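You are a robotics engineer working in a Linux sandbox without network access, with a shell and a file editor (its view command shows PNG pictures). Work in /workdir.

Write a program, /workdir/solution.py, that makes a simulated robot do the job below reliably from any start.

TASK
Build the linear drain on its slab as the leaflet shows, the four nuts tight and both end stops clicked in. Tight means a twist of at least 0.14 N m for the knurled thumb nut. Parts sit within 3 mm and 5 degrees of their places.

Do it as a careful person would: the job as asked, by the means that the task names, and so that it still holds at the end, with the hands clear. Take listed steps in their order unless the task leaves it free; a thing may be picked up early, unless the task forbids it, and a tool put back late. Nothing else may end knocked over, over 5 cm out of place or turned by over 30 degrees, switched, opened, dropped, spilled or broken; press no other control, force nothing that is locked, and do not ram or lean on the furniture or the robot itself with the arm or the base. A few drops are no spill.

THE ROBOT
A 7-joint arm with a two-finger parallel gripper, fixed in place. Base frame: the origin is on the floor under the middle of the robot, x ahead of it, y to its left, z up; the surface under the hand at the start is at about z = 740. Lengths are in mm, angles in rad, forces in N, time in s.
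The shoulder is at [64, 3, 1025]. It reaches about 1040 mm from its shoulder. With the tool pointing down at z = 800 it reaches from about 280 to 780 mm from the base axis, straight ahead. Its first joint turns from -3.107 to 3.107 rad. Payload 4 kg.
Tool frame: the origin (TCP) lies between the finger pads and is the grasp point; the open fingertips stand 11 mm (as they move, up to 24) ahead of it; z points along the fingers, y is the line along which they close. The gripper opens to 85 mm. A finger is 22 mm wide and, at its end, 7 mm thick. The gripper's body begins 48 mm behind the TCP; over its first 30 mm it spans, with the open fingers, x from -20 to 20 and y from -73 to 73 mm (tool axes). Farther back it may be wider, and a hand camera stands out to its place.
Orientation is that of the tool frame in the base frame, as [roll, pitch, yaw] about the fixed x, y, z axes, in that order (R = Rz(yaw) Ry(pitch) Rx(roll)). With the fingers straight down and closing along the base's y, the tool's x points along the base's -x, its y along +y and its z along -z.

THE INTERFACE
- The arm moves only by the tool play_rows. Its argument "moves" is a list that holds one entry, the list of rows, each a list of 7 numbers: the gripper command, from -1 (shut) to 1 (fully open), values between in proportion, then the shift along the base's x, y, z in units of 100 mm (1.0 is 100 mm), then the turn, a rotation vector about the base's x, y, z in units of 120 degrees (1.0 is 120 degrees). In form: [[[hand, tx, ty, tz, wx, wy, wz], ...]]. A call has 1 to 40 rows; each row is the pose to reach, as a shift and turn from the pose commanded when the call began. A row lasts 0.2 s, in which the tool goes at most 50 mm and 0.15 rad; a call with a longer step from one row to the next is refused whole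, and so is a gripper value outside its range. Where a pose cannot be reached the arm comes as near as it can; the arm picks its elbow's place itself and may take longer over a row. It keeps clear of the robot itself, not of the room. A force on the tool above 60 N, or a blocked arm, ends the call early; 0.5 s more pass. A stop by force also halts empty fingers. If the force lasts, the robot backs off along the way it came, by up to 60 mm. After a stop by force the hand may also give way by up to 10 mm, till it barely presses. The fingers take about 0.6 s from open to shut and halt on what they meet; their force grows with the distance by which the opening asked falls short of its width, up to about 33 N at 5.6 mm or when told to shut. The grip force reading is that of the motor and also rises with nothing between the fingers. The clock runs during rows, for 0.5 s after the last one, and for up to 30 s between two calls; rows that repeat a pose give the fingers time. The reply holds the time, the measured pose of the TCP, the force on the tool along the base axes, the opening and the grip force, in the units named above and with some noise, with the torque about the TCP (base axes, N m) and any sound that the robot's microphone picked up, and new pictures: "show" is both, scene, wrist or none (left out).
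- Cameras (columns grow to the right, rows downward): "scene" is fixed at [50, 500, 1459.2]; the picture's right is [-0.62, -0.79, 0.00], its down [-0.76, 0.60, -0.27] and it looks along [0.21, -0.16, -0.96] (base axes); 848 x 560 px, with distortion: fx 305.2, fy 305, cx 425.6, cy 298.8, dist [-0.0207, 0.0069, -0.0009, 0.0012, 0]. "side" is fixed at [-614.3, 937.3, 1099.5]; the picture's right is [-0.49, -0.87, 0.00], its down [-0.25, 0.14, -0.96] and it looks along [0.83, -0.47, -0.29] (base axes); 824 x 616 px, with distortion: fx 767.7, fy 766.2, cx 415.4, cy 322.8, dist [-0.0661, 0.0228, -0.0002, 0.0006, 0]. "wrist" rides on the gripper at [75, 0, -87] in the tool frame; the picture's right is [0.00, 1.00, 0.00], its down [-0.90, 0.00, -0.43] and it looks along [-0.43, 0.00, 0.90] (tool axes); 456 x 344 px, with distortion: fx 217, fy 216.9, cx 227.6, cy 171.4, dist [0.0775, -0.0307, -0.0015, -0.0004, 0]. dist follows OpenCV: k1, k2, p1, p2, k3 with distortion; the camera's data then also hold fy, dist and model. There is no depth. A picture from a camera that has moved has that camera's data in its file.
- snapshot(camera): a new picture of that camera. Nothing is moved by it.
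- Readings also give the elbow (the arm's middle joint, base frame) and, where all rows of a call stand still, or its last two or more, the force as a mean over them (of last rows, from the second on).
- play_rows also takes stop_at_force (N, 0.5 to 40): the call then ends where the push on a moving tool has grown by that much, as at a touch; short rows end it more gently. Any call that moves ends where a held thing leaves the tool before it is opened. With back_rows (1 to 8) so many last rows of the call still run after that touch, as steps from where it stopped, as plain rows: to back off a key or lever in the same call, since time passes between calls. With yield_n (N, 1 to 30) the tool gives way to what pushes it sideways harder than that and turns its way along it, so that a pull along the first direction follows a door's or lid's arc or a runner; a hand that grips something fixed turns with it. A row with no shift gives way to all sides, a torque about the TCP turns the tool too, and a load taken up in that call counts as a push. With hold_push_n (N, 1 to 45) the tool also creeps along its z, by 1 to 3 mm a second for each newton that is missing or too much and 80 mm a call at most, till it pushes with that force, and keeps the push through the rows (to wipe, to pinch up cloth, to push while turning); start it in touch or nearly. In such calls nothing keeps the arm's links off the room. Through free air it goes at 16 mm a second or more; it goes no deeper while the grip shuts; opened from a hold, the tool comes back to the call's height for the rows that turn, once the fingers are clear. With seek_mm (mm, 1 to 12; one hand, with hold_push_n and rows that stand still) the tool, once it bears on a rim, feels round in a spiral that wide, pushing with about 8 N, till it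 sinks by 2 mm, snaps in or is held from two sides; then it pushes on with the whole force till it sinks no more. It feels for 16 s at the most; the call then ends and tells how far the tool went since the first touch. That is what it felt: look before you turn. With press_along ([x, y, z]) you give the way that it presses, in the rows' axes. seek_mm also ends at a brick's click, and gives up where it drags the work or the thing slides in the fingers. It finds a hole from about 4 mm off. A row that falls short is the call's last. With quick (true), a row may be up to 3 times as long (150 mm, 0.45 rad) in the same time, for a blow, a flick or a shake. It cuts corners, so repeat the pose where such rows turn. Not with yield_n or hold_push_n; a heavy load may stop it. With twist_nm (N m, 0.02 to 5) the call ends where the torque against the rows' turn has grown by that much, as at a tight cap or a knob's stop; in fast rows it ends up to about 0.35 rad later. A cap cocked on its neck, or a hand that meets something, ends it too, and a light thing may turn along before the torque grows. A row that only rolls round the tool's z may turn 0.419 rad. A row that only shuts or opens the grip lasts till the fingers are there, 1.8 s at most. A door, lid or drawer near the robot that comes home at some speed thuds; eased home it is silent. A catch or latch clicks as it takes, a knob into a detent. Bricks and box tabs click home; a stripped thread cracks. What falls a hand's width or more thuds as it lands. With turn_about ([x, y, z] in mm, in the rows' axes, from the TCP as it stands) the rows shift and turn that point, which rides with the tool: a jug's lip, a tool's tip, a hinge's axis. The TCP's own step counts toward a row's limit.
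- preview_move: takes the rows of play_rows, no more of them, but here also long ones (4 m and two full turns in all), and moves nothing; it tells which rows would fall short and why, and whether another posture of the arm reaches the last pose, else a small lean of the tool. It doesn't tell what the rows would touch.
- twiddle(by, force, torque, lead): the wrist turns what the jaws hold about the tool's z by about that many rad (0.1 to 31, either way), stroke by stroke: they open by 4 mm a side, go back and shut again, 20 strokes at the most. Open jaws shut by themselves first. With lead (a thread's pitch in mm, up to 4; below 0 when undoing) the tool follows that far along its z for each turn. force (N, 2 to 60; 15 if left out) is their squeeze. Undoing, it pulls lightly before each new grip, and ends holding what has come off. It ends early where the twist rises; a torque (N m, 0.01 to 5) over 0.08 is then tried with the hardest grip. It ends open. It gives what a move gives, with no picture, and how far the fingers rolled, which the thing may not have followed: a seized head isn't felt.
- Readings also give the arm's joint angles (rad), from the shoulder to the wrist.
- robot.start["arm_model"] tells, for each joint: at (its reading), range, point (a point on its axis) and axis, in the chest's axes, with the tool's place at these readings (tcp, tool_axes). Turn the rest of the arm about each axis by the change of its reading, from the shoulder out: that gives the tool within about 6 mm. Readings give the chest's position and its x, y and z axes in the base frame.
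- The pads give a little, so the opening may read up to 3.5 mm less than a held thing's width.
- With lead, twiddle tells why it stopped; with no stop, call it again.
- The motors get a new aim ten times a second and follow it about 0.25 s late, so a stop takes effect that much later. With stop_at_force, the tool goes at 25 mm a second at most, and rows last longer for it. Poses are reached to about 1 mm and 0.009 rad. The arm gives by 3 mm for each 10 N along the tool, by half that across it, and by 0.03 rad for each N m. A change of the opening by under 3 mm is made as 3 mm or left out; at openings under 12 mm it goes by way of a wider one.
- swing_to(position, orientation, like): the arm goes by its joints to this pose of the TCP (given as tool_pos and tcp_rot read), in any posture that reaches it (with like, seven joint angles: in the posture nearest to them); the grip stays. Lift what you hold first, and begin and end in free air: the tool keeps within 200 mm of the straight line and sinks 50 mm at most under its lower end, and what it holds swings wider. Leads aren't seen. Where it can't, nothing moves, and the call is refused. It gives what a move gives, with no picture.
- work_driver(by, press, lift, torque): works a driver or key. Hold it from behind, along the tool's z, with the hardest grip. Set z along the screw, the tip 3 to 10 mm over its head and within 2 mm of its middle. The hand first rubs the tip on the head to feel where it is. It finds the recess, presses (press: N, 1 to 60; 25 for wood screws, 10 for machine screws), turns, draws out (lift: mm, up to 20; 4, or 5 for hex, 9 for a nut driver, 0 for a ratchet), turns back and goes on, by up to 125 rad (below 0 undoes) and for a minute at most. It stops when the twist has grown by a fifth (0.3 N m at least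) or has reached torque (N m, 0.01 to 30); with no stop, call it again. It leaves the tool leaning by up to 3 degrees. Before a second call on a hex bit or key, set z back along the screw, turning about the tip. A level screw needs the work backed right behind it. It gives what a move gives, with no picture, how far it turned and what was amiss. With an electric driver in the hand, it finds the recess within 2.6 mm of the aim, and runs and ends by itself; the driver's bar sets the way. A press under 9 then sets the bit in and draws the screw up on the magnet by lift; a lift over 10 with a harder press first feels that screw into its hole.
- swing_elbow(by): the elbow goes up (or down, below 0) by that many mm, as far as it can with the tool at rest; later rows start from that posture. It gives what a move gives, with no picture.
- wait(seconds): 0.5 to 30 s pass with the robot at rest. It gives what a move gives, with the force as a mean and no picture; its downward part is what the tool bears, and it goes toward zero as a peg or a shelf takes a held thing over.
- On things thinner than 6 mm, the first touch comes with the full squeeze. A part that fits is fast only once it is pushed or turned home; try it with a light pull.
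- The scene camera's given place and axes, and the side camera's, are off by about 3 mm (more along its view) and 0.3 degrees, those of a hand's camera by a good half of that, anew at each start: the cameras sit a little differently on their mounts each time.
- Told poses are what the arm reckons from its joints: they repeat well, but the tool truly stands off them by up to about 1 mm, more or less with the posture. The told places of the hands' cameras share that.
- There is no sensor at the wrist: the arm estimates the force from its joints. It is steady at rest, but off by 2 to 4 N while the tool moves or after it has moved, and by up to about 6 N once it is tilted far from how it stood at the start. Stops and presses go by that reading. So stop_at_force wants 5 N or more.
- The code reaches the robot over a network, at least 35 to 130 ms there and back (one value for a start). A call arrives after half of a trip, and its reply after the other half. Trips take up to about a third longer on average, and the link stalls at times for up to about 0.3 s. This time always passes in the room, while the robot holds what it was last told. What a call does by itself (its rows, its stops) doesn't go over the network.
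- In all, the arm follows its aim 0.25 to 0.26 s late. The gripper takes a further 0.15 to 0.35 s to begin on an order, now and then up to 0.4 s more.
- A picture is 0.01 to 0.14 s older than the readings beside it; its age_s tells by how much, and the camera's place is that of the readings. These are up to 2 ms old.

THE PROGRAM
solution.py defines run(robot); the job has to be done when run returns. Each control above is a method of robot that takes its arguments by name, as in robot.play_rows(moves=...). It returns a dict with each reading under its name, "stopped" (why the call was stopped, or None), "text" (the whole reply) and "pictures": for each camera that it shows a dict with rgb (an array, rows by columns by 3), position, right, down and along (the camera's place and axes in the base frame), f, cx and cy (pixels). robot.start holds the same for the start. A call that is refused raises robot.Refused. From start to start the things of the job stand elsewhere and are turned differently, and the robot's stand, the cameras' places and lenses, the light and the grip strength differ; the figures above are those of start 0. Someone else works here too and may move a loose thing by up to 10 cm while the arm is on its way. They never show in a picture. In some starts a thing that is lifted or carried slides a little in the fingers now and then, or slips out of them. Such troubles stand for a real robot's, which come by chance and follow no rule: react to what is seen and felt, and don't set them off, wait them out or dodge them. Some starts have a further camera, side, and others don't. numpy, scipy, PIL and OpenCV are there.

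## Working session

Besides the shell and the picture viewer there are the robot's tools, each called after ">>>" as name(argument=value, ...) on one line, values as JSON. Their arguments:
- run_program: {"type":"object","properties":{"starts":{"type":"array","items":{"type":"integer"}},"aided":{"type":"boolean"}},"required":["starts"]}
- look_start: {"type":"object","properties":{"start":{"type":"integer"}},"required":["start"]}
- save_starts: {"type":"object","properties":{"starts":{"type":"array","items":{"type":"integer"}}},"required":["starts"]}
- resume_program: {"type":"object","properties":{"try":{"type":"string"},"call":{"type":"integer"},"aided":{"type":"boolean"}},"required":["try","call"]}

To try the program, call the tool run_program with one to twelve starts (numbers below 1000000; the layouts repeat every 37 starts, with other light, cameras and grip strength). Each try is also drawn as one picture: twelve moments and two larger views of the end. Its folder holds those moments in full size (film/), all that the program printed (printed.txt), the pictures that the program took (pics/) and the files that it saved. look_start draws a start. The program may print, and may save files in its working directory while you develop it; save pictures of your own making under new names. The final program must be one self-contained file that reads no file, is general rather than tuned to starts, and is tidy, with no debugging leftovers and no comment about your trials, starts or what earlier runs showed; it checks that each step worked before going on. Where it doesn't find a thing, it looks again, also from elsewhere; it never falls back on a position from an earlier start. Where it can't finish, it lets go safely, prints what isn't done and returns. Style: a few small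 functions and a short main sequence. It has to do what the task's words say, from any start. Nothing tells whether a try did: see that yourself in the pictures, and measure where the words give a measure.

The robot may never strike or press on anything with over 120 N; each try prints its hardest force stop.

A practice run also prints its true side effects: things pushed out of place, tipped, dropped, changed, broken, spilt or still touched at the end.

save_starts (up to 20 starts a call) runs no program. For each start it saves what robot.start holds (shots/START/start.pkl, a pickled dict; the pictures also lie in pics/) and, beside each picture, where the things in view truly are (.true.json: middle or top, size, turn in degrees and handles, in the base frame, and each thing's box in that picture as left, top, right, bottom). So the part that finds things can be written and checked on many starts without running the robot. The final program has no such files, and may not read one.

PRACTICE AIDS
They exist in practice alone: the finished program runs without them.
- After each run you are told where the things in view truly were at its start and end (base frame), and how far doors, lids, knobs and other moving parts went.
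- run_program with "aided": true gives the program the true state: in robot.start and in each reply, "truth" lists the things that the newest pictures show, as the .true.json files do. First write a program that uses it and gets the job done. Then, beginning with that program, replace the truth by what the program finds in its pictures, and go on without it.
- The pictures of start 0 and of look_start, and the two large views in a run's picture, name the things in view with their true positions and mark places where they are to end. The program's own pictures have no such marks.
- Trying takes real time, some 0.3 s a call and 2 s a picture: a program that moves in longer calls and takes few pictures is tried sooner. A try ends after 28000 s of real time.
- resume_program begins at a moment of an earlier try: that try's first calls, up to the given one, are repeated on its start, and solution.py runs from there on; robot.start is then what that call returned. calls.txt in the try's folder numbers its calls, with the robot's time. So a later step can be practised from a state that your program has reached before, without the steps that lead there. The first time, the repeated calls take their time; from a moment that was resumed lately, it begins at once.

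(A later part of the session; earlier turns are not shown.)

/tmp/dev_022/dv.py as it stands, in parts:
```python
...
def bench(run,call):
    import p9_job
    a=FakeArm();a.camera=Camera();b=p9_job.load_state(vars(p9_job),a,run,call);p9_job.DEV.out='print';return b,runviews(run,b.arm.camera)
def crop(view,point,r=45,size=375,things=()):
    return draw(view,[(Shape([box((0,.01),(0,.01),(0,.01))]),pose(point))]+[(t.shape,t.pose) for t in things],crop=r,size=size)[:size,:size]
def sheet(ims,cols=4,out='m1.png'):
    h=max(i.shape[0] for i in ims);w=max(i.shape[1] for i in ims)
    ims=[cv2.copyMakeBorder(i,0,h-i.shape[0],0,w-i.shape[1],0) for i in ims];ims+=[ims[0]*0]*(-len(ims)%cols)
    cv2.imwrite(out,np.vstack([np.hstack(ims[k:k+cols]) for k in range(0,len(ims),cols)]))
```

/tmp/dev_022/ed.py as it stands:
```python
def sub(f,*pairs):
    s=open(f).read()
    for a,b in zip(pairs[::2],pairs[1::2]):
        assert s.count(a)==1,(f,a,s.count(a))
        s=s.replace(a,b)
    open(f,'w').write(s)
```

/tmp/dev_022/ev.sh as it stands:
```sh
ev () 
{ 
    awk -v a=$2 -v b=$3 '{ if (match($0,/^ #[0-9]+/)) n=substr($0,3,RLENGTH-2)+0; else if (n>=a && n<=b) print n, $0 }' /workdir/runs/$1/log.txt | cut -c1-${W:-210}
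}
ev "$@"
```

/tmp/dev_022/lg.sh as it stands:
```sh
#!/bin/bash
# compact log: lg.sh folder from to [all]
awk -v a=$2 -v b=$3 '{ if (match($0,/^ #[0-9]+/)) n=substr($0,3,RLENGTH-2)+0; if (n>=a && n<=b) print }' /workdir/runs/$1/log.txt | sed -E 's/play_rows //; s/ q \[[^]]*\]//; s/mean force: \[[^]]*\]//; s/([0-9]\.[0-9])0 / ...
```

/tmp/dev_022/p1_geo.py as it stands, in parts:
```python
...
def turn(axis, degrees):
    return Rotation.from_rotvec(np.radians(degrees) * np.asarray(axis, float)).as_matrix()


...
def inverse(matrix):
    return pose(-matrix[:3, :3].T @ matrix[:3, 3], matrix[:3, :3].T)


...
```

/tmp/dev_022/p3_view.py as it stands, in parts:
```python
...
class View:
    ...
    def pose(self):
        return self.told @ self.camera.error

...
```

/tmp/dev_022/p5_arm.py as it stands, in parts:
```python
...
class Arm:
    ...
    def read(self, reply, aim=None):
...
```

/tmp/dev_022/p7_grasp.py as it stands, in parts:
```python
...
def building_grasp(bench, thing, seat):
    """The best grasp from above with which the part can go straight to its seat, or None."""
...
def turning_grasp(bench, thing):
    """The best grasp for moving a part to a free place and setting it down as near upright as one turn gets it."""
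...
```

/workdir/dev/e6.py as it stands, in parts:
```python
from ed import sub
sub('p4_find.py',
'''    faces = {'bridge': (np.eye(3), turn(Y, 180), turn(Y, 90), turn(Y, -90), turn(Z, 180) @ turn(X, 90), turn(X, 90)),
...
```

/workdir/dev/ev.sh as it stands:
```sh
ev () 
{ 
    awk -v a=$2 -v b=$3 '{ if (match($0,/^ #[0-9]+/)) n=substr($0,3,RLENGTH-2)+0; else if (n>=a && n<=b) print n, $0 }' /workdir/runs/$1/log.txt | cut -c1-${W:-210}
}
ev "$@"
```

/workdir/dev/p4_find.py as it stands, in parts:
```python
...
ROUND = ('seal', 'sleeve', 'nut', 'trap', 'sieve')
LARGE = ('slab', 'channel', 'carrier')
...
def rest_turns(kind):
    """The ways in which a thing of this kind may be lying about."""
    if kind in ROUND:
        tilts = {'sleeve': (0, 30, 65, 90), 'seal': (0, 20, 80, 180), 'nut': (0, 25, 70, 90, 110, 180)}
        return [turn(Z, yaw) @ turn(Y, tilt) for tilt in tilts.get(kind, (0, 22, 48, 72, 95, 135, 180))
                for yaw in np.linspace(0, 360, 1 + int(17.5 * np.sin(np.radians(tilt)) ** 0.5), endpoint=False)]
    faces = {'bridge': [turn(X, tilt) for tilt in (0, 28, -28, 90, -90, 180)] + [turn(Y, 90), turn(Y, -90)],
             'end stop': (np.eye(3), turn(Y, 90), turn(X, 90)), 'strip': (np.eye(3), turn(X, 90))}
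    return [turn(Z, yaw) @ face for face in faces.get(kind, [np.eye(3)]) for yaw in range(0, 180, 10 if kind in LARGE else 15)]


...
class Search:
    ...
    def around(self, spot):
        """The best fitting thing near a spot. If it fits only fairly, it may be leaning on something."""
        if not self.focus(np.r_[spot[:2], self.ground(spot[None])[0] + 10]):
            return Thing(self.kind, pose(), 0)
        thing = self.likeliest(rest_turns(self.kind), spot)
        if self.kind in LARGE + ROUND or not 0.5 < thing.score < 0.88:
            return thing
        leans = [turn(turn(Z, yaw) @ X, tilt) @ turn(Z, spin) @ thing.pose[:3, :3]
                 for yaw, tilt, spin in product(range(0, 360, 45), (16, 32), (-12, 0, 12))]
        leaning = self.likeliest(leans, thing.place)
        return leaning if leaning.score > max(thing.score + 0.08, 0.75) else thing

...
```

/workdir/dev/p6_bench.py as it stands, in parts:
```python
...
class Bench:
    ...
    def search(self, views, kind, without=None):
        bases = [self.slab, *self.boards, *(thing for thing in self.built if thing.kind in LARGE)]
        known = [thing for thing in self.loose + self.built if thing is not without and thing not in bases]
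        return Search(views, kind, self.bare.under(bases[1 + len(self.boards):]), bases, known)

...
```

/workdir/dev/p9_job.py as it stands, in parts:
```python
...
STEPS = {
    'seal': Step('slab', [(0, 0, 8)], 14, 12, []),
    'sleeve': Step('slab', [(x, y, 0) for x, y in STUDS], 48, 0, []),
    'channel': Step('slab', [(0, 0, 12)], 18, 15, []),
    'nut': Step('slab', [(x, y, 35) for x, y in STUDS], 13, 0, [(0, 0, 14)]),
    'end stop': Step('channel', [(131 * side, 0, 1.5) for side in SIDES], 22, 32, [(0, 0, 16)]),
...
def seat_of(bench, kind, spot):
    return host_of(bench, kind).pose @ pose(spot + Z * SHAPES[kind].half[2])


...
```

```bash
cd /workdir/dev; cat > t47.py <<'EOF'
from dv import *
from p9_job import *
import p4_find
b,V=bench('023_start119',31)
b.loose=[t for t in b.loose if t.kind!='seal']
print(sorted(V)[:60])
old=p4_find.rest_turns
def rt(tilts):
    def f(kind):
        if kind!='seal': return old(kind)
        return [turn(Z, yaw) @ turn(Y, tilt) for tilt in tilts for yaw in np.linspace(0, 360, 1 + int(17.5 * np.sin(np.radians(tilt)) ** 0.5), endpoint=False)]
    return f
for tilts in ((0,20,80,180),(0, 22, 48, 72, 95, 135, 180),(0,20,40,60,80,120,140,160,180)):
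    p4_find.rest_turns=rt(tilts)
    for cs in ((50,52),(78,80,82,84,86,88),(46,48),(44,)):
        t=time.time()
        s=b.search([V[c] for c in cs],'seal')
        print(tilts,cs,s.around(np.array([301,470,775.])),s.around(np.array([306,452,775.])),round(time.time()-t,1))
EOF
python3 t47.py
```

```text
[2, 4, 6, 8, 10, 12, 14, 17, 19, 21, 23, 25, 27, 29, 31, 33, 35, 44, 46, 48, 50, 52, 54, 56, 58, 60, 62, 64, 66, 68, 70, 72, 74, 76, 78, 80, 82, 84, 86, 88, 90, 92, 94, 96, 98, 100, 102, 104, 106, 108, 110, 112, 114, 116, 118, 120, 122, 124, 126, 128]
(0, 20, 80, 180) (50, 52) <seal [313.  451.2 795.7] z[ 0.33 -0.9   0.27] x-77.1 s0.50> <seal [316.3 448.4 786.3] z[ 0.37 -0.89  0.27] x-72.3 s0.50> 2.3
(0, 20, 80, 180) (78, 80, 82, 84, 86, 88) <seal [311.  453.4 785.8] z[ 0.12 -0.44  0.89] x-68.6 s0.47> <seal [309.8 454.2 784.4] z[ 0.25 -0.5   0.83] x-64.2 s0.56> 4.8
(0, 20, 80, 180) (46, 48) <seal [314.8 452.4 787.6] z[ 0.6 -0.8 -0. ] x127.1 s0.46> <seal [309.7 450.4 787.6] z[ 0.49 -0.87 -0.  ] x119.2 s0.45> 2.3
(0, 20, 80, 180) (44,) <seal [314.5 452.2 787.6] z[ 0.44 -0.9  -0.  ] x116.0 s0.47> <seal [310.  446.1 787.6] z[ 0.43 -0.9  -0.  ] x115.4 s0.54> 1.3
(0, 22, 48, 72, 95, 135, 180) (50, 52) <seal [308.6 455.5 782.9] z[ 0.36 -0.61  0.71] x-65.7 s0.86> <seal [308.6 455.6 782.9] z[ 0.36 -0.61  0.71] x-65.5 s0.86> 2.1
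(0, 22, 48, 72, 95, 135, 180) (78, 80, 82, 84, 86, 88) <seal [308.3 455.4 783.2] z[ 0.36 -0.61  0.71] x-49.7 s0.85> <seal [308.3 455.4 783.2] z[ 0.36 -0.61  0.71] x-49.9 s0.85> 3.7
(0, 22, 48, 72, 95, 135, 180) (46, 48) <seal [308.8 455.5 783.6] z[ 0.36 -0.61  0.71] x-47.1 s0.84> <seal [308.8 455.5 783.6] z[ 0.36 -0.61  0.71] x-47.2 s0.84> 2.1
(0, 22, 48, 72, 95, 135, 180) (44,) <seal [308.5 455.7 782.9] z[ 0.36 -0.61  0.71] x-65.5 s0.81> <seal [308.5 455.7 782.8] z[ 0.36 -0.61  0.71] x-65.5 s0.81> 1.4
(0, 20, 40, 60, 80, 120, 140, 160, 180) (50, 52) <seal [308.6 455.5 782.9] z[ 0.36 -0.61  0.71] x-50.6 s0.86> <seal [308.6 455.5 782.9] z[ 0.36 -0.61  0.71] x-73.2 s0.85> 2.3
(0, 20, 40, 60, 80, 120, 140, 160, 180) (78, 80, 82, 84, 86, 88) <seal [308.3 455.4 783.2] z[ 0.36 -0.61  0.71] x-67.3 s0.85> <seal [308.3 455.4 783.2] z[ 0.36 -0.61  0.71] x-49.8 s0.85> 3.8
(0, 20, 40, 60, 80, 120, 140, 160, 180) (46, 48) <seal [308.8 455.5 783.6] z[ 0.36 -0.61  0.71] x-72.9 s0.85> <seal [308.8 455.5 783.6] z[ 0.36 -0.61  0.71] x-72.5 s0.85> 2.0
(0, 20, 40, 60, 80, 120, 140, 160, 180) (44,) <seal [308.7 455.3 785.9] z[ 0.43 -0.73  0.53] x-40.8 s0.69> <seal [308.7 455.3 785.9] z[ 0.42 -0.73  0.53] x-60.3 s0.69> 1.3
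```

```bash
cd /workdir/dev; python3 - <<'EOF'
from ed import sub
sub('p4_find.py',"""        tilts = {'sleeve': (0, 30, 65, 90), 'seal': (0, 20, 80, 180), 'nut': (0, 25, 70, 90, 110, 180)}
        return [turn(Z, yaw) @ turn(Y, tilt) for tilt in tilts.get(kind, (0, 22, 48, 72, 95, 135, 180))
""","""        tilts = (0, 23, 47, 71, 92) + (113, 135, 157, 180) * (kind != 'sleeve')
        return [turn(Z, yaw) @ turn(Y, tilt) for tilt in tilts
""","if self.kind in LARGE + ROUND or not 0.5 < thing.score < 0.88:","if self.kind in LARGE or not 0.45 < thing.score < (0.76 if self.kind in ROUND else 0.88):")
EOF
cat > t47.py <<'EOF'
from dv import *
from p9_job import *
import p4_find
b,V=bench('023_start119',31)
b.loose=[t for t in b.loose if t.kind!='seal']
for cs in ((50,52),(78,80,82,84,86,88),(46,48),(44,)):
    t=time.time()
    s=b.search([V[c] for c in cs],'seal')
    th=s.around(np.array([301,470,775.]))
    print(cs,th,round(time.time()-t,1))
b.loose.append(th)
print(building_grasp(b,th,seat_of(b,'seal',STEPS['seal'].spots[0])))
g=turning_grasp(b,th);print(g)
if g: print((th.pose@inverse(g.held)))
EOF
python3 t47.py; cat t23.py; cat t22.py
```

```text
(50, 52) <seal [308.6 455.5 783. ] z[ 0.36 -0.61  0.71] x-51.1 s0.86> 1.2
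(78, 80, 82, 84, 86, 88) <seal [308.3 455.4 783.2] z[ 0.36 -0.61  0.71] x-67.0 s0.85> 2.2
(46, 48) <seal [308.8 455.5 783.6] z[ 0.36 -0.61  0.71] x-73.0 s0.85> 1.2
(44,) <seal [308.5 455.7 782.8] z[ 0.36 -0.61  0.71] x-70.7 s0.81> 0.7
None
Grasp(cost=np.float64(1.0268099288457353), width=np.float64(56.2), held=array([[-0.86, -0.12, -0.5 ,  3.5 ],
       [-0.14,  0.99, -0.  ,  0.  ],
       [ 0.49,  0.07, -0.87, 16.36],
       [ 0.  ,  0.  ,  0.  ,  1.  ]]), opening=70, goal=array([[ -0.93,   0.38,  -0.  , 352.19],
       [ -0.38,  -0.93,   0.  , 425.76],
       [ -0.  ,  -0.  ,   1.  , 770.54],
       [  0.  ,   0.  ,   0.  ,   1.  ]]), release=70)
[[ -0.49   0.86  -0.13 312.39]
 [  0.83   0.51   0.22 449.18]
 [  0.26  -0.    -0.97 797.73]
 [  0.     0.     0.     1.  ]]
# offline: survey again from the saved pictures
from dv import *
from p9_job import *
import sys,p4_find,p6_bench
for d in sorted(sum((glob.glob(f'/workdir/runs/{a}*') for a in sys.argv[1:]),[])):
    run=d.split('/')[-1];first=sorted(glob.glob(d+'/state*.pkl'))
    if not first: continue
    b,V=bench(run,int(first[0][-8:-4]));cs=[c for c in V if c<=int(first[0][-8:-4])];t0=time.time();old=b.loose
    log=[];p4_find.note=p6_bench.note=lambda *a:log.append(a)
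    tg=np.r_[SHOULDER[:2], TABLE] + turn(Z, 60) @ X * 560
    slab=len(Search([V[cs[0]]],'slab',Ground(tg)).find(1,tg,450,.85))
    vs=[V[c] for c in cs[:1]+cs[7:9]];b.boards=find_boards(vs,b.slab);b.bare,b.room=chart(vs,b.slab,b.boards);b.loose=[];log.clear();b.seek(vs,('channel','carrier'),TABLE+15)
    b.bare,b.room=chart([V[c] for c in cs[:1]+cs[7:]],b.slab,b.boards)
    b.seek([V[c] for c in cs[-6:]],KIT,TABLE+15)
    false={}
    for a in log:
        if a[4].score>.6 and not any(np.linalg.norm(a[4].place-t.place)<12 and t.kind==a[1] for t in b.loose): false.setdefault(a[1],[]).append(a[4].score)
    new=[f'{t.kind} {t.score:.2f}' for t in b.loose if not any(o.kind==t.kind and np.linalg.norm(o.place-t.place)<5 for o in old)]
    print(run[9:],'' if slab else 'NOSLAB',*[f'MISSING {k}' for k in KIT if b.missing(k)],*[f'low {t.kind} {t.score:.2f} {tilt_of(t.kind,t.pose):.0f}' for t in b.loose if t.score<.74],*[f'false {k} {max(v):.2f}' for k,v in false.items()],*['new '+n for n in new],end=' | ',flush=True)
# offline: kinematic play of the whole job from the surveyed states
from dv import *
from p9_job import *
import sys
for d in sorted(sum((glob.glob(f'/workdir/runs/{a}*') for a in sys.argv[1:]),[])):
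    run=d.split('/')[-1];first=sorted(glob.glob(d+'/state*.pkl'))
    if not first: continue
    b,V=bench(run,int(first[0][-8:-4]));cs=[c for c in V if c<=int(first[0][-8:-4])]
    b.bare,b.room=chart([V[c] for c in cs[:1]+cs[7:]],b.slab,b.boards);out=[];t0=time.time()
    for kind,step in STEPS.items():
        for spot in step.spots:
            seat=seat_of(b,kind,spot)
            for k in range(5):
                things=[t for t in b.loose if t.kind==kind]
                if not things: out.append(f'NO {kind}');break
                t=min(things,key=lambda o:tilt_of(kind,o.pose)/30-o.place[2]/20)
                if kind in REVERSIBLE and t.pose[2,2]<0: t.pose=t.pose@pose(axes=turn(X,180))
                g=building_grasp(b,t,seat)
                if g:
                    b.loose.remove(t)
                    if g.cost>1.4: out.append(f'{kind}:b{g.cost:.1f}')
                    break
                g=turning_grasp(b,t)
                if not g: out.append(f'STUCK {t}');b.loose.remove(t);break
                out.append(f'{kind}:{tilt_of(kind,t.pose):.0f}>{tilt_of(kind,g.goal):.0f}({g.cost:.1f}@{apply(inverse(b.slab.pose),g.goal[:3,3])[:2].round().astype(int)})');t.pose=g.goal
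            else: out.append('LOOP')
            b.built.append(Thing(kind,seat))
    print(run[-3:].strip('t'),f'{time.time()-t0:.0f}s',' '.join(out).replace('[ ','[').replace('  ',' '),flush=True)
```

```bash
cd /workdir/dev; echo 112; W=170 bash ev.sh 023_start112 440 520 | grep -v "found\|refit" | head -40; echo 115;  W=170 bash ev.sh 023_start115 485 560 | grep -v "found\|refit" | head -40; echo 116; W=170 bash ev.sh 023_start116 295 360 | grep -v "found\|refit" | head -30
```

```text
112
443 building <carrier [194.9 565.6 756.2] z[0. 0. 1.] x38.2 s0.89> 0.71 60 60 38.20 134.65
451 host [-0.16 -0.34 0.02 -0.01] 0.37 382.76
453 lowered [-0.57 0.66 3.26]
457 inspected carrier [1.43 -0.46 0.05 0.48] 0.80
457 heard 
460 pressed 6.91
464 pressed 1.83
465 MISHAP the carrier is not fast in its seat
467 relocated [0.19 -0.7 0.08 0. 0. 0.01] 0.88
469 building <carrier [328.5 377.8 824.7] z[0. -0. 1.] x-45.1 s0.76> 0.53 60 60 134.95 134.64
483 building <carrier [329.2 378.2 824.6] z[-0. -0. 1.] x-45.0 s0.76> 0.55 60 60 134.98 134.64
491 host [-0.53 -0.45 -0.01 0.01] 0.40 387.23
493 lowered [0.44 -0.27 0.99]
497 inspected carrier [0.93 0.02 -0.06 0.07] 0.78
497 heard 
500 pressed 1.31
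504 pressed 7.54
505 short [-0.3 -0.9 3.15]
505 MISHAP the carrier is not fast in its seat
507 relocated [0.15 -0.76 0.03 0. 0. 0.02] 0.88
509 building <carrier [321.8 383.7 825.] z[-0. 0. 1.] x-45.0 s0.70> 0.47 60 60 135.03 134.65
517 host [0.59 0.58 0.03 0.03] 0.50 241.72
519 lowered [-0.17 0.47 1.37]
115
491 host [0.26 0.63 -0.09 -0.02] 0.52 344.69
493 lowered [-0.69 0.66 4.44]
494 sought [-5.09 -0.04 1.74]
498 inspected carrier [-1.09 -1.25 0.17 -0.83] 0.89
498 heard 
501 pressed 2.69
502 short [0.05 0.4 3.15]
505 pressed 0.55
506 MISHAP the carrier is not fast in its seat
508 relocated [-0.15 -0.28 0.03 -0. 0. 0.11] 0.88
510 building <carrier [361. 416.8 823.2] z[0. 0. 1.] x-45.8 s0.77> 0.61 60 60 134.22 134.95
518 host [-0.2 0.24 0.02 0.01] 0.62 286.79
520 lowered [0.58 -0.15 0.32]
524 inspected carrier [0.6 -0.19 -0.61 -0.4] 1.00
524 heard 
527 pressed 0.27
531 pressed 0.03
532 STATE 532 built 17 loose 3 cpu 109
534 building <strip [665.8 268.9 758.2] z[-0. 0. 1.] x44.9 s1.11> 0.18 53 53 44.89 134.56
542 held strip [-1.41 0.02 -1.03 1.01] 0.62 [-1.62 -0.05 -0.61 0.65] 0.60
542 host [0.19 0.18 0.09 0.05] 0.49 412.00
544 lowered [-0.17 0.15 1.63]
548 inspected strip [0.46 0.43 0.22 0.1] 1.00
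548 heard 
551 pressed 0.40
552 STATE 552 built 18 loose 2 cpu 110
554 building <strip [613.1 322.2 758.2] z[-0. -0. 1.] x44.9 s1.11> 0.14 53 53 44.86 134.56
116
297 held end stop [-0.27 0.08 -0.16 0.07] 0.48 [1.9 0.06 10.14 -15.12] 0.62
297 host [-0.12 -0.14 0.03 -0.13] 0.71 1122.56
299 lowered [1.23 1.45 6.55]
300 sought [0.33 1.45 4.15]
301 pushed [0.23 1.65 1.75]
303 short [1.3 2.15 19.1]
305 inspected end stop [1.37 0.92 0.02 -1.25] 0.72
305 heard 
306 short [0.33 0.35 -4.18]
307 short [0.33 0.05 -4.18]
309 pressed 20.28
310 short [-0.3 0.1 24.7]
311 short [-0.57 -0.25 -4.78]
312 short [-0.57 -0.45 -4.78]
314 pressed 20.18
315 MISHAP the end stop is not fast in its seat
317 relocated [-0.31 -0.03 0.02 0. -0. -0.18] 0.79
319 anew <end stop [419.7 434. 811.8] z[-0. 0. 1.] x-45.9 s0.73> <end stop [415.9 430. 821.3] z[0.7 0.72 -0.] x135.9 s0.78>
319 building <end stop [419.7 434. 811.8] z[-0. 0. 1.] x-45.9 s0.73> 0.19 24 24 44.08 44.80
321 MISHAP the end stop has moved
323 relocated [-0.13 0.22 -0. 0. 0. -0.17] 0.80
325 inspected end stop [0.43 0.09 0.01 -1.12] 0.67
325 heard 
326 short [0.83 -0.05 -4.38]
327 short [0.03 -0.05 -4.38]
329 pressed 20.38
330 short [-0.25 -0.2 24.5]
331 short [-0.27 -0.85 -5.18]
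332 short [-0.17 -0.95 -5.08]
334 pressed 20.28
```

```bash
cd /workdir/dev; W=170 bash ev.sh 023_start116 334 420 | head -50; ./lg.sh 023_start116 290 312; cat > t48.py <<'EOF'
from dv import *
from p9_job import *
import glob
st=sorted(int(f[-8:-4]) for f in glob.glob('/workdir/runs/023_start116/state*.pkl'));c=max(s for s in st if s<297)
b,V=bench('023_start116',c)
print([k for k in V if 280<k<360])
p=(419.7,434,812)
cs=[k for k in V if 290<k<345][:8]
sheet([crop(V[c],p,60) for c in cs],4)
EOF
python3 t48.py
```

```text
334 pressed 20.28
341 anew <end stop [417.1 430.6 811.8] z[-0. 0. 1.] x-46.6 s0.69> <end stop [426.7 425.4 832.3] z[-0.72 0.69 0.05] x74.2 s0.78>
341 refit <end stop [417.1 430.6 811.8] z[-0. 0. 1.] x-46.6 s0.69> [-0.07 -0.41 -1.66 -0. -0.09 -0.28]
341 building <end stop [417.1 430.6 811.8] z[-0. 0. 1.] x-46.6 s0.69> 0.36 24 24 43.40 44.80
343 refit <end stop [416. 429.9 811.8] z[0. -0. 1.] x-45.3 s0.55> [-1.13 -0.78 0. 0. 0. 1.25]
343 MISHAP the end stop has moved
345 relocated [-0.43 0.04 0. 0. -0. -0.17] 0.78
347 inspected end stop [0.79 -0.1 0.01 -1.4] 0.67
347 heard 
348 short [0.53 -0.15 -4.08]
349 short [-0.07 0.55 -3.88]
351 pressed 20.28
352 short [-0.4 0.9 24.95]
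353 short [-0.07 0.25 -4.38]
354 short [-0.27 0.35 -4.28]
356 pressed 19.88
363 anew <end stop [417.5 430.5 811.8] z[-0. 0. 1.] x-46.4 s0.64> <end stop [428.3 425.5 832.7] z[-0.69 0.7 -0.17] x-7.8 s0.85>
363 refit <end stop [417.5 430.5 811.8] z[-0. 0. 1.] x-46.4 s0.64> [-0.04 -0.4 -1.66 -0. -0.09 0.2]
363 building <end stop [417.5 430.5 811.8] z[-0. 0. 1.] x-46.4 s0.64> 1.57 24 24 43.59 44.80
365 refit <end stop [417.2 430.8 811.8] z[0. -0. 1.] x-45.3 s0.55> [-0.34 0.39 -0. 0. 0. 1.11]
365 MISHAP the end stop has moved
367 relocated [-0.47 0.15 0.04 0. -0. -0.16] 0.78
369 inspected end stop [0.64 -0.59 0.01 -1.14] 0.64
369 heard 
370 short [0.53 0.25 -4.18]
371 short [0.33 0.35 -4.08]
373 pressed 20.08
374 short [-0.8 -1.05 24.5]
375 short [0.43 -0.15 -4.28]
376 short [0.23 -0.35 -4.28]
378 pressed 20.18
385 anew <end stop [417.1 430.8 811.8] z[-0. -0. 1.] x-43.4 s0.68> <end stop [428.1 425.7 829.8] z[-0.71 0.71 0.] x-153.1 s0.74>
385 refit <end stop [417.1 430.8 811.8] z[-0. -0. 1.] x-43.4 s0.68> [-0.29 0.47 -1.66 -0. -0.09 2.92]
385 building <end stop [417.1 430.8 811.8] z[-0. -0. 1.] x-43.4 s0.68> 0.67 24 24 46.59 44.80
387 refit <end stop [417.4 430.9 811.8] z[0. -0. 1.] x-44.6 s0.53> [0.26 0.1 -0. 0. 0. -1.2]
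387 MISHAP the end stop has moved
389 relocated [-0.24 0.14 0.07 0. 0. -0.15] 0.78
391 inspected end stop [0.32 -0.53 0.01 1.76] 0.66
391 heard 
392 short [0.93 0.45 -3.78]
393 short [-0.07 0.25 -3.88]
395 pressed 20.38
396 short [-0.1 -0.1 24.75]
397 short [-0.07 -0.45 -4.68]
398 short [-0.17 -0.55 -4.68]
400 pressed 20.98
407 anew <end stop [416.2 430.7 811.8] z[-0. -0. 1.] x-43.4 s0.74> <end stop [419. 432.7 822.2] z[-0.41 -0.41 0.81] x134.6 s0.89>
407 refit <end stop [419. 432.7 822.2] z[-0.41 -0.41 0.81] x134.6 s0.89> [1.92 2.27 8.76 -37.43 -38.8 168.7]
407 turning <end stop [419. 432.7 822.2] z[-0.41 -0.41 0.81] x134.6 s0.89> 2.37 10 24 tool [0.7 -0.71 -0. -0. 0. -1.] <end stop [448.5 258. 768.6] z[-0. 0. 1.] x120.0 s1.
409 refit <end stop [418.3 432.2 823.5] z[-0.4 -0.4 0.83] x134.3 s0.73> [-0.72 -0.46 1.28 -0.64 0.9 -0.26]
 #290 t1330.5 [513.4 376.5 813.5] F [1.4 -2.4 0.9] w 85.2 g 0.0  
refit <end stop [512.5 376.5 768.6] z[-0. -0. 1.] x134.8 s0.76> [-0.35 -0.05 0.03 0. -0. 1.27]
refit <end stop [512.7 376.6 768.6] z[0. 0. 1.] x134.7 s0.78> [0.2 0.19 -0.01 -0. 0. -0.11]
 #292 t1333.1 [512.5 377. 813.7] F [1.8 -2.3 0.7] w 23.5 g 0.0  
 #293 {'stop_at_force': 8} t1334.9 [512.2 376.3 795.1] F [0.6 -2. 0.3] w 23.5 g 0.0 
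 #294 t1336.5 [512.8 376.8 795.6] F [0.3 -1.9 0.2] w 10.0 g 32.3  
 #295 t1337.8 [513.1 376.6 814.4] F [0.9 -1.3 0.2] w 10.0 g 32.1 
 #296 t1340.4 [417. 431.3 869.8] F [-0.5 -1.2 0.2] w 10.0 g 31.9 
held end stop [-0.27 0.08 -0.16 0.07] 0.48 [1.9 0.06 10.14 -15.12] 0.62
host [-0.12 -0.14 0.03 -0.13] 0.71 1122.56
 #298 t1342.6 [408.7 423.2 874.7] F [1.1 -2.2 0.6] w 10.0 g 31.9 
 #299 {'stop_at_force': 6} t1345.7 [409.9 424.4 855.4] F [2.6 0.8 1.5] w 10.0 g 31.9 stopped in row 12: the force on the tool changed by as much as was asked STOP
lowered [1.23 1.45 6.55]
 #300 {'hold_push_n': 10, 'seek_mm': 3, 'press_along': [0, 0, -1]} t1363.0 [409. 424.4 853.] F [2.4 -2. 9.3] w 10.0 g 31.6  | the tool went since the first touch: [-1.2, 0.0, -0.6] 
sought [0.33 1.45 4.15]
 #301 {'hold_push_n': 32, 'press_along': [0, 0, -1]} t1365.2 [408.9 424.6 850.6] F [-1.9 -7.7 31.1] w 10.0 g 31.9  
pushed [0.23 1.65 1.75]
 #302 t1367.5 [408.9 424.7 850.4] F [1.5 -1.8 2.] w 24.0 g 0.2  
 #303 t1369.0 [407.6 422.5 861.4] F [0.7 -2.3 1.3] w 24.0 g 0.0 
short [1.3 2.15 19.1]
 #304 t1371.0 [381.6 389.8 872.1] F [0.5 -1.7 -0.2] w 85.2 g 0.0  
inspected end stop [1.37 0.92 0.02 -1.25] 0.72
heard 
 #306 t1375.1 [416.5 430.6 873.2] F [-1.3 -6.4 7.9] w 0.0 g 22.5  
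short [0.33 0.35 -4.18]
 #307 t1376.0 [416.5 430.9 873.2] F [-3. -8.5 13.7] w 0.0 g 21.6 
short [0.33 0.05 -4.18]
 #308 {'stop_at_force': 6} t1377.2 [417.2 431.7 873.9] F [-0.1 -3.7 3.6] w 0.0 g 22.3 stopped in row 3: the force on the tool changed by as much as was asked STOP
 #309 {'hold_push_n': 42} t1379.4 [416.8 431.3 873.3] F [-10.5 -15.3 42.4] w 0.0 g 21.7  
pressed 20.28
 #310 t1381.3 [417.3 431.4 873.9] F [0. -2.9 3.9] w 0.0 g 24.3 
short [-0.3 0.1 24.7]
 #311 t1383.2 [417.4 431.2 873.8] F [-1.2 -4.2 10.7] w 0.0 g 21.6  
short [-0.57 -0.25 -4.78]
 #312 t1384.1 [417.4 431.4 873.8] F [-2.5 -5.5 17.1] w 0.0 g 22.1 
short [-0.57 -0.45 -4.78]
[289, 291, 297, 305, 317, 319, 321, 323, 325, 337, 339, 341, 343, 345, 347, 359]
```

View /workdir/dev/m1.png

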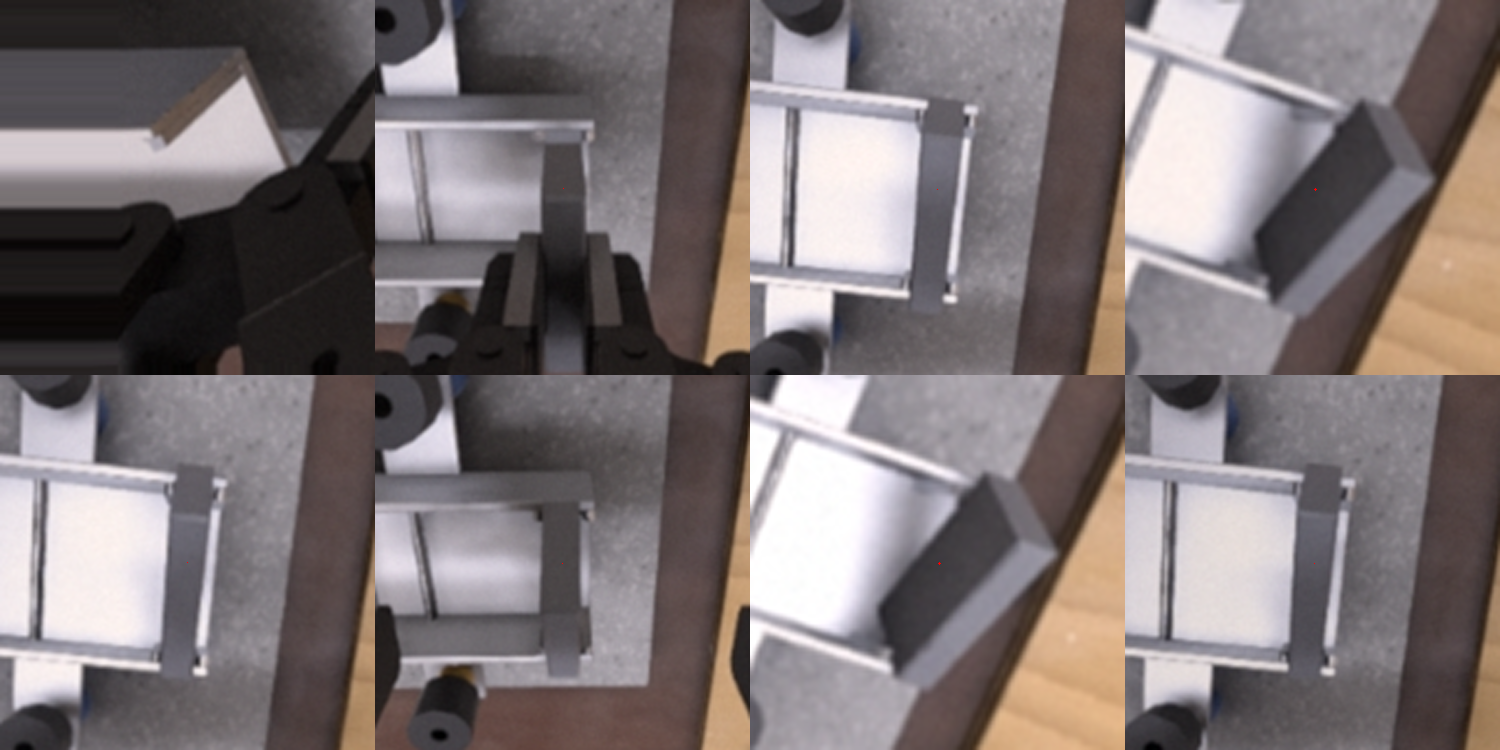

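```bash
cd /workdir/dev; cat > t49.py <<'EOF'
import glob,re,numpy as np
for d in sorted(glob.glob('/workdir/runs/02[0-3]_*')):
    try: L=open(d+'/log.txt').read().split('\n')
    except: continue
    n=0
    for i,l in enumerate(L):
        m=re.match(r' #(\d+)',l)
        if m: n=int(m.group(1))
        m=re.match(r'held (.*?) \[(.*?)\] ([\d.]+) \[(.*?)\] ([\d.]+)',l)
        if m:
            k,a,s,b_,s2=m.groups();s=float(s);s2=float(s2);a=np.array(a.split(),float);b_=np.array(b_.split(),float)
            if s2>s+.135 or np.abs(a[[0,2]]).max()>2.5:
                nxt=[x[:44] for x in L[i+1:i+30] if x.startswith(('lowered','sought','pushed','MISHAP','inspected','refit'))][:3]
                print(d[-12:].replace('_start',' '),n,k,a.round(1),s,b_.round(1),s2,'|',' | '.join(nxt))
EOF
python3 t49.py | sed 's/  */ /g' | cut -c1-220
```

```text
/020 79 479 carrier [ 0. -0.2 2.5 0.9] 0.81 [-2. -0.1 2.9 1.2] 0.8 | lowered [-0.24 -0.13 -1.14] | inspected carrier [-1.17 -0.52 -0.69 -0.11] | refit <strip [575. 427.8 758.7] z[0. -0. 1.]
/020 81 397 sieve [-1.2 -0.2 0.2 -0. ] 0.72 [-2.6 -0.4 2.1 2.8] 0.9 | refit <sieve [607.8 102.5 767.2] z[-0. 0. 1. | refit <sieve [607.5 102.2 767.2] z[0. -0. 1. | refit <sieve [607.7 102.3 767.2] z[-0. 0. 1.
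/020 81 536 strip [ 0.8 0. 1. -0.1] 0.58 [ 5.5 0. 12. 12.6] 0.93 | refit <strip [701.1 303.3 758.1] z[-0. -0. 1 | refit <strip [701.3 303.4 758.1] z[0. 0. 1.] | refit <strip [701.2 303.4 758.] z[-0. -0. 1.
/020 81 561 strip [-0.2 -0.1 0.5 -0. ] 0.69 [-2.2 0.2 2.1 0.2] 0.84 | lowered [0.46 -0.33 12.41] | sought [4.36 -0.73 5.21] | MISHAP the strip does not go into its seat
/020 85 507 strip [ 1.5 0.1 -0.6 -0.9] 0.6 [-1.7 -0.1 0. 3.2] 0.78 | lowered [0.08 0.24 10.3] | sought [-4.52 1.84 2.4] | inspected strip [-2.21 2.58 -0.03 0.74] 0.73
/020 85 572 strip [ 1.2 0.1 -0.2 -1.1] 0.56 [-1.1 -0.1 -1.6 4.6] 0.79 | lowered [-0.51 0.19 10.83] | sought [-2.21 2.39 1.83] | inspected strip [-2.37 2.59 0.06 -0.1] 0.92
/020 85 628 strip [-1.3 -0.2 -0.6 -0.9] 0.6 [-4.2 0. -4.6 -4.8] 0.82 | lowered [-0.41 0.68 15.54] | sought [-4.11 1.88 7.04] | lowered [-0.35 0.62 14.53]
/021 87 135 channel [-1.4 0.2 -2.9 -0.8] 0.87 [-1.4 0.2 -2.9 -0.8] 0.87 | lowered [0.06 0.57 16.16] | sought [-2.84 0.37 0.36] | pushed [-2.94 0.37 0.26]
/021 88 428 carrier [-0. -0.1 -2.6 0. ] 0.79 [-0.1 0.5 1.2 -0.1] 0.82 | lowered [-0.74 0.41 2.15] | inspected carrier [1.67 -0.81 -0.79 -0.09] 1 | refit <strip [617.6 358.9 758.8] z[0. -0. 1.
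/021 89 535 strip [ 0.5 -0.1 -0.6 0.7] 0.59 [ 0. 0. -5.2 -9.3] 0.76 | lowered [-0.37 -0.29 12.01] | sought [-1.47 -0.99 10.61] | MISHAP the strip does not go into its seat
/021 90 453 carrier [ 0. -0.1 2.8 0.8] 0.87 [ 0. -0.1 2.8 0.8] 0.87 | lowered [0.16 0.12 -1.15] | inspected carrier [-0.55 -1.42 -0.65 -0.44] | refit <strip [611.4 320.9 757.5] z[-0. -0. 1
/021 91 355 end stop [ 0. 0. 0.1 -0.3] 0.46 [ 0.5 0. 8.5 -2.9] 0.73 | lowered [-0.1 0.06 0.89] | pushed [-0.2 0.06 -0.31] | inspected end stop [0.17 0.14 0.03 -0.27] 0.
/021 91 559 strip [-0.6 0.1 0.1 -1.9] 0.55 [-0.4 -0.2 4.2 0.1] 0.85 | lowered [-0.17 0.13 -1.05] | inspected strip [-0.45 -0.3 -0.03 -0.22] 1.0 | refit <strip [716.9 356.9 758.] z[0. -0. 1.]
/021 92 482 carrier [ 0. -0. 2.7 0.7] 0.83 [ 0. -0.3 4. -0.7] 0.86 | lowered [-0.6 0.05 -1.19] | inspected carrier [-0.07 -0.86 -0.7 0.38] 0. | refit <strip [646.9 356.9 757.9] z[0. 0. 1.]
/021 94 464 sleeve [-0.2 -0. -0.1 -0.1] 0.18 [-5.5 0. -1.8 4.1] 0.75 | lowered [0.13 -0.25 37.3] | sought [6.53 0.85 -8.9] | inspected sleeve [0.37 -0.46 -0. -0.] 0.24
/021 95 570 strip [-0.2 0.3 0.4 0.4] 0.65 [ 0.4 -0.1 3.6 -0.4] 0.82 | lowered [-0.19 0.16 -0.26] | inspected strip [-0.09 0.35 0.24 0.21] 1.03 | refit <strip [663.6 339.2 757.4] z[0. -0. 1.
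022 101 466 strip [ 0.2 0.2 0.2 -0.8] 0.68 [-1.7 0.3 1.4 0.2] 0.84 | lowered [-0.07 -0.03 -0.41] | inspected strip [-0.44 0.7 -0. -0.05] 0.87 | refit <strip [753.7 321.5 760.4] z[-0. -0. 1
022 101 486 strip [-0.4 0.2 0.5 -1.2] 0.6 [-2.2 0.3 1.2 1. ] 0.74 | lowered [-0.24 0.2 1.36] | inspected strip [1.46 -0.37 0.09 0.15] 0.88 | refit <strip [647.7 427.5 760.4] z[-0. 0. 1.
022 101 506 strip [ 0.5 0.1 -0.3 1.3] 0.55 [-2.5 0.1 -1.8 -7.8] 0.79 | lowered [-0.19 -0.4 11.37] | sought [0.81 -2.7 7.77] | lowered [-0.24 0.19 7.81]
022 102 330 end stop [ 0. 0. -0.2 -2.1] 0.61 [-1.9 -0. 1.3 0.2] 0.82 | refit <sieve [490.3 218.3 767.6] z[0. 0. 1.] | refit <end stop [554. 252. 768.6] z[0. 0. 1. | refit <end stop [553.4 252.1 768.6] z[-0. -0
022 102 418 bridge [ 1.1 -0. 0.1 1.1] 0.64 [-0.4 0.1 4.5 0.2] 0.78 | lowered [0.25 0.33 -0.18] | inspected bridge [0.34 -0.63 0.06 -0.] 1.02
022 102 549 strip [-0. 0. -0.4 0. ] 0.21 [-1. 0. 6.4 1.4] 0.64 | refit <strip [593.6 338.2 758.5] z[0. 0. 1.] | refit <strip [593.3 337.9 758.5] z[-0. -0. 1 | refit <strip [593.4 338. 758.5] z[0. 0. 1.] 
022 104 464 strip [ 0.8 -0.1 -1.5 -3. ] 0.67 [-2.3 -0. -1. 1. ] 0.82 | lowered [0.47 0.34 2.62] | inspected strip [1.78 -0.56 0.26 -0.02] 1.02 | inspected strip [-1.14 1.12 0.16 -0.45] 1.01
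022 104 521 strip [ 1. 0.1 -1.8 0. ] 0.6 [-3.1 0.2 -1.5 0.9] 0.74 | lowered [0.4 0.28 3.45] | sought [-2.2 1.48 2.25] | inspected strip [-1.69 0.91 -0.07 -0.76] 1.0
022 105 445 carrier [-0.4 0.3 2.6 1.3] 0.8 [0. 0.1 4. 0.2] 0.77 | lowered [0.09 0.52 -0.66] | inspected carrier [-0.05 -0.13 -0.87 -0.2] 0 | refit <strip [644.4 356. 757.] z[-0. 0. 1.] 
022 105 505 strip [-0.2 -0.3 -0.4 0.8] 0.74 [0.4 0.2 2.7 0.4] 0.93 | lowered [0.23 0.14 -1.12] | inspected strip [0.59 0.4 0.2 -0.18] 1.01 | refit <strip [750. 250.4 757.] z[-0. 0. 1.] 
022 105 525 strip [-0.1 -0.1 -0.2 0.1] 0.74 [ 1.3 -0. 1.5 2.2] 0.89 | lowered [0.11 0.14 0.97] | inspected strip [0.66 0.1 0.22 0.11] 1.03
022 106 302 nut [-0.2 -0. 0.1 -0. ] 0.58 [-2.4 -0. 2.5 -0.1] 0.76 | refit <bridge [433.6 84. 766.5] z[0. -0. 1.] | refit <sieve [464.7 190.5 767.7] z[-0. -0. 1 | refit <nut [410.9 142.9 764.1] z[-0.51 0.86 
022 107 468 strip [-0.4 0.1 2.8 0.8] 0.75 [-1.2 -0.1 4.3 -0.3] 0.79 | lowered [-0.01 0.43 2.02] | inspected strip [-0.17 -0.49 0.12 -0.01] 1.0 | refit <strip [681.7 321.2 757.8] z[-0. 0. 1.
022 108 601 carrier [ 1.2 -0.4 -3.5 -1.5] 0.8 [-0.9 0.3 6.1 -1.7] 0.68 | lowered [0.07 1.22 9.44] | sought [-1.53 1.12 5.64] | lowered [-0.49 0.29 11.93]
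022 108 629 carrier [ 0.7 0. -2.9 1.2] 0.8 [ 1.3 -0.1 -1.1 0.8] 0.75 | lowered [0.21 0.12 8.75] | sought [7.41 -5.08 8.55] | lowered [-0.67 0.59 9.98]
022 108 663 carrier [ 0.4 -0.3 -3.3 1.1] 0.8 [ 0.3 -0.3 -2.9 1.3] 0.79 | lowered [-0.07 -0.03 5.42] | sought [-1.37 -1.23 4.22] | lowered [-0.26 -0.03 5.75]
022 110 541 bridge [-0.9 0. -0.5 0.6] 0.45 [ 0.6 0.1 1.7 10.9] 0.72 | lowered [-0.26 0.31 3.46] | inspected bridge [0.75 0.07 0. -1.13] 0.74 | MISHAP the bridge is not fast in its seat
022 110 563 bridge [-0.8 -0. -0.7 0.7] 0.43 [ 3. -0.1 -0.5 15.6] 0.72 | lowered [0.16 0.04 0.38] | inspected bridge [-0.15 -0.06 0.01 1.92] 0.7 | MISHAP the bridge is not fast in its seat
022 110 585 bridge [ 0.9 -0. 0.6 0.1] 0.42 [ 0.6 -0. -0.1 11.2] 0.7 | lowered [0.31 0.02 1.65] | inspected bridge [0.47 0.45 -0.02 -1.68] 0.7 | MISHAP the bridge is not fast in its seat
022 110 623 bridge [-0.6 0.1 -0.7 0.6] 0.46 [ 0.8 0.1 1.2 10.4] 0.71 | lowered [-0.05 -0. 4.25] | sought [-0.95 -0. -2.95] | inspected bridge [-0.09 0.35 -0.03 -0.41] 0.
022 110 647 bridge [-0.4 0.1 -0.4 0.2] 0.38 [ 0.2 0.1 2.2 12.9] 0.62 | lowered [0.27 -0.26 4.22] | sought [-2.63 -1.76 -1.38] | inspected bridge [0.85 0.37 0.02 -1.76] 0.75
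023 114 431 bridge [-0.2 0. -0.1 0.3] 0.5 [ -0.1 0.1 3.5 -16.6] 0.65 | lowered [0.44 0.96 13.75] | sought [1.04 0.26 14.05] | lowered [0.64 0.92 13.48]
023 116 297 end stop [-0.3 0.1 -0.2 0.1] 0.48 [ 1.9 0.1 10.1 -15.1] 0.62 | lowered [1.23 1.45 6.55] | sought [0.33 1.45 4.15] | pushed [0.23 1.65 1.75]
023 117 119 sleeve [-0.6 -0. -0.4 0.3] 0.25 [0.4 0. 6.2 0.2] 0.7 | refit <sleeve [500.6 415.8 775.4] z[-0. 0. - | refit <sleeve [500.5 415.8 775.4] z[-0. 0. 1 | refit <sleeve [500.6 415.8 775.4] z[0. -0. 1
023 118 555 strip [-1.3 -0. 0.6 -0.3] 0.68 [ 1.9 -0. 11.9 12.2] 0.93 | refit <strip [579.7 200.8 791.4] z[-0.51 0.8 | refit <strip [599.7 175.8 757.8] z[-0. 0. 1. | refit <strip [599.3 176.9 757.7] z[0. -0. 1.
023 122 436 strip [ 1.2 -0.1 -1.4 -0.3] 0.64 [-0.7 0.1 4.8 -0.4] 0.81 | lowered [0.16 0.31 2.71] | inspected strip [0.39 0.61 -0.13 0.52] 0.88 | refit <strip [663.8 410.8 758.3] z[0. -0. 1.
```

```bash
cd /workdir/dev; cat > t50.py <<'EOF'
import glob,re,numpy as np
for d in sorted(glob.glob('/workdir/runs/02[1-3]_*')):
    try: L=open(d+'/log.txt').read().split('\n')
    except: continue
    on=False;out=[]
    for l in L:
        if l.startswith('building <carrier'): on=True;out.append('\n   B')
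        if l.startswith('building <strip'): on=False
        if on and l.startswith(('lowered','sought','inspected','pressed')):
            v=re.findall(r'-?\d+\.\d*',l)
            out.append({'l':'L','s':'S','i':'I','p':'P'}[l[0]]+(v[2] if l[0] in 'ls' else ','.join(v[:2]) if l[0]=='i' else v[0]))
    print(d[-3:].strip('t'),' '.join(out).replace('\n   B','B'),end=' || ')
EOF
python3 t50.py
```

```text
87 B I-1.65,2.06 I-2.71,0.46 P-4.11 B I-2.03,2.2 I-2.68,0.53 P-4.01 B B B I-2.02,2.15 I-3.01,0.46 P-3.91 B I-1.83,2.17 I-2.99,0.49 P-4.11 || 88 B L2.15 I1.67,-0.81 P-0.87 P-0.35 || 89 B L2.1 I0.99,-0.23 P0.24 P0.16 || 90 B L-1.15 I-0.55,-1.42 P0.43 P0.72 || 91 B L0.59 I0.99,-0.45 P0.18 P0.67 || 92 B L-1.19 I-0.07,-0.86 P0.54 P0.50 || 93 B L1.38 I1.47,-0.23 P0.20 P0.29 || 94  || 95 B L0.45 I0.07,0.57 P0.70 P0.62 || 96 B L-1.24 I1.43,0.04 P0.43 P0.30 || 97 B L-0.1 I-0.18,-0.97 P-0.23 P-0.18 || 98 B L6.12 S2.12 I0.28,-0.38 P1.30 P1.12 || 100 B L-1.29 I0.21,-1.31 P0.11 P0.15 || 101 B L3.23 I0.98,-0.11 P-0.14 P0.09 || 102 B L-1.21 I-0.01,-0.51 P0.18 P0.23 || 103  || 104 B I1.17,-5.48 I1.16,-4.02 B L-0.39 I0.24,0.13 P0.15 P0.02 || 105 B L-0.66 I-0.05,-0.13 P0.20 P0.44 || 106 B L-0.42 I-0.71,0.31 P0.51 P0.25 || 107 B L0.23 I0.05,0.17 P0.45 P0.20 || 108 B L6.25 S6.75 L9.44 S5.64 L11.93 S11.83 B L8.75 S8.55 L9.98 S4.98 L11.25 S11.45 B L5.42 S4.22 L5.75 S3.55 I0.15,-0.26 P0.67 P0.19 || 109 B L-0.32 I0.84,-0.71 P0.95 P0.80 || 110  || 99 B I3.09,-1.48 I-4.5,0.71 B L0.65 I1.4,-0.2 P0.26 P0.44 || 111 B L-0.25 I-0.14,0.58 P-0.65 P-0.58 || 112 B I0.14,-0.53 I-3.76,1.46 B L3.26 I1.43,-0.46 P6.91 P1.83 B B L0.99 I0.93,0.02 P1.31 P7.54 B L1.37 I0.08,1.03 P7.08 P1.51 B L1.58 I1.19,0.88 P7.88 P1.31 B B L0.66 I1.02,1.62 P0.27 P0.69 || 113 B L0.66 I-1.15,0.06 P0.29 P0.34 || 114 B L0.19 I-0.55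,0.23 P-0.02 P0.04 || 115 B L4.44 S1.74 I-1.09,-1.25 P2.69 P0.55 B L0.32 I0.6,-0.19 P0.27 P0.03 || 116 B L1.29 I1.01,-0.44 P0.24 P0.19 || 117 B B B B L1.62 I1.49,-0.16 P0.48 P0.47 || 118 B L1.28 I1.52,-0.26 P0.87 P0.74 || 119  || 120 B L-0.19 I-0.02,-0.61 P-0.02 P0.13 || 121 B L0.64 I-0.33,-0.48 P0.19 P0.42 || 122 B L0.86 I-0.36,0.84 P0.78 P0.64 || 
```

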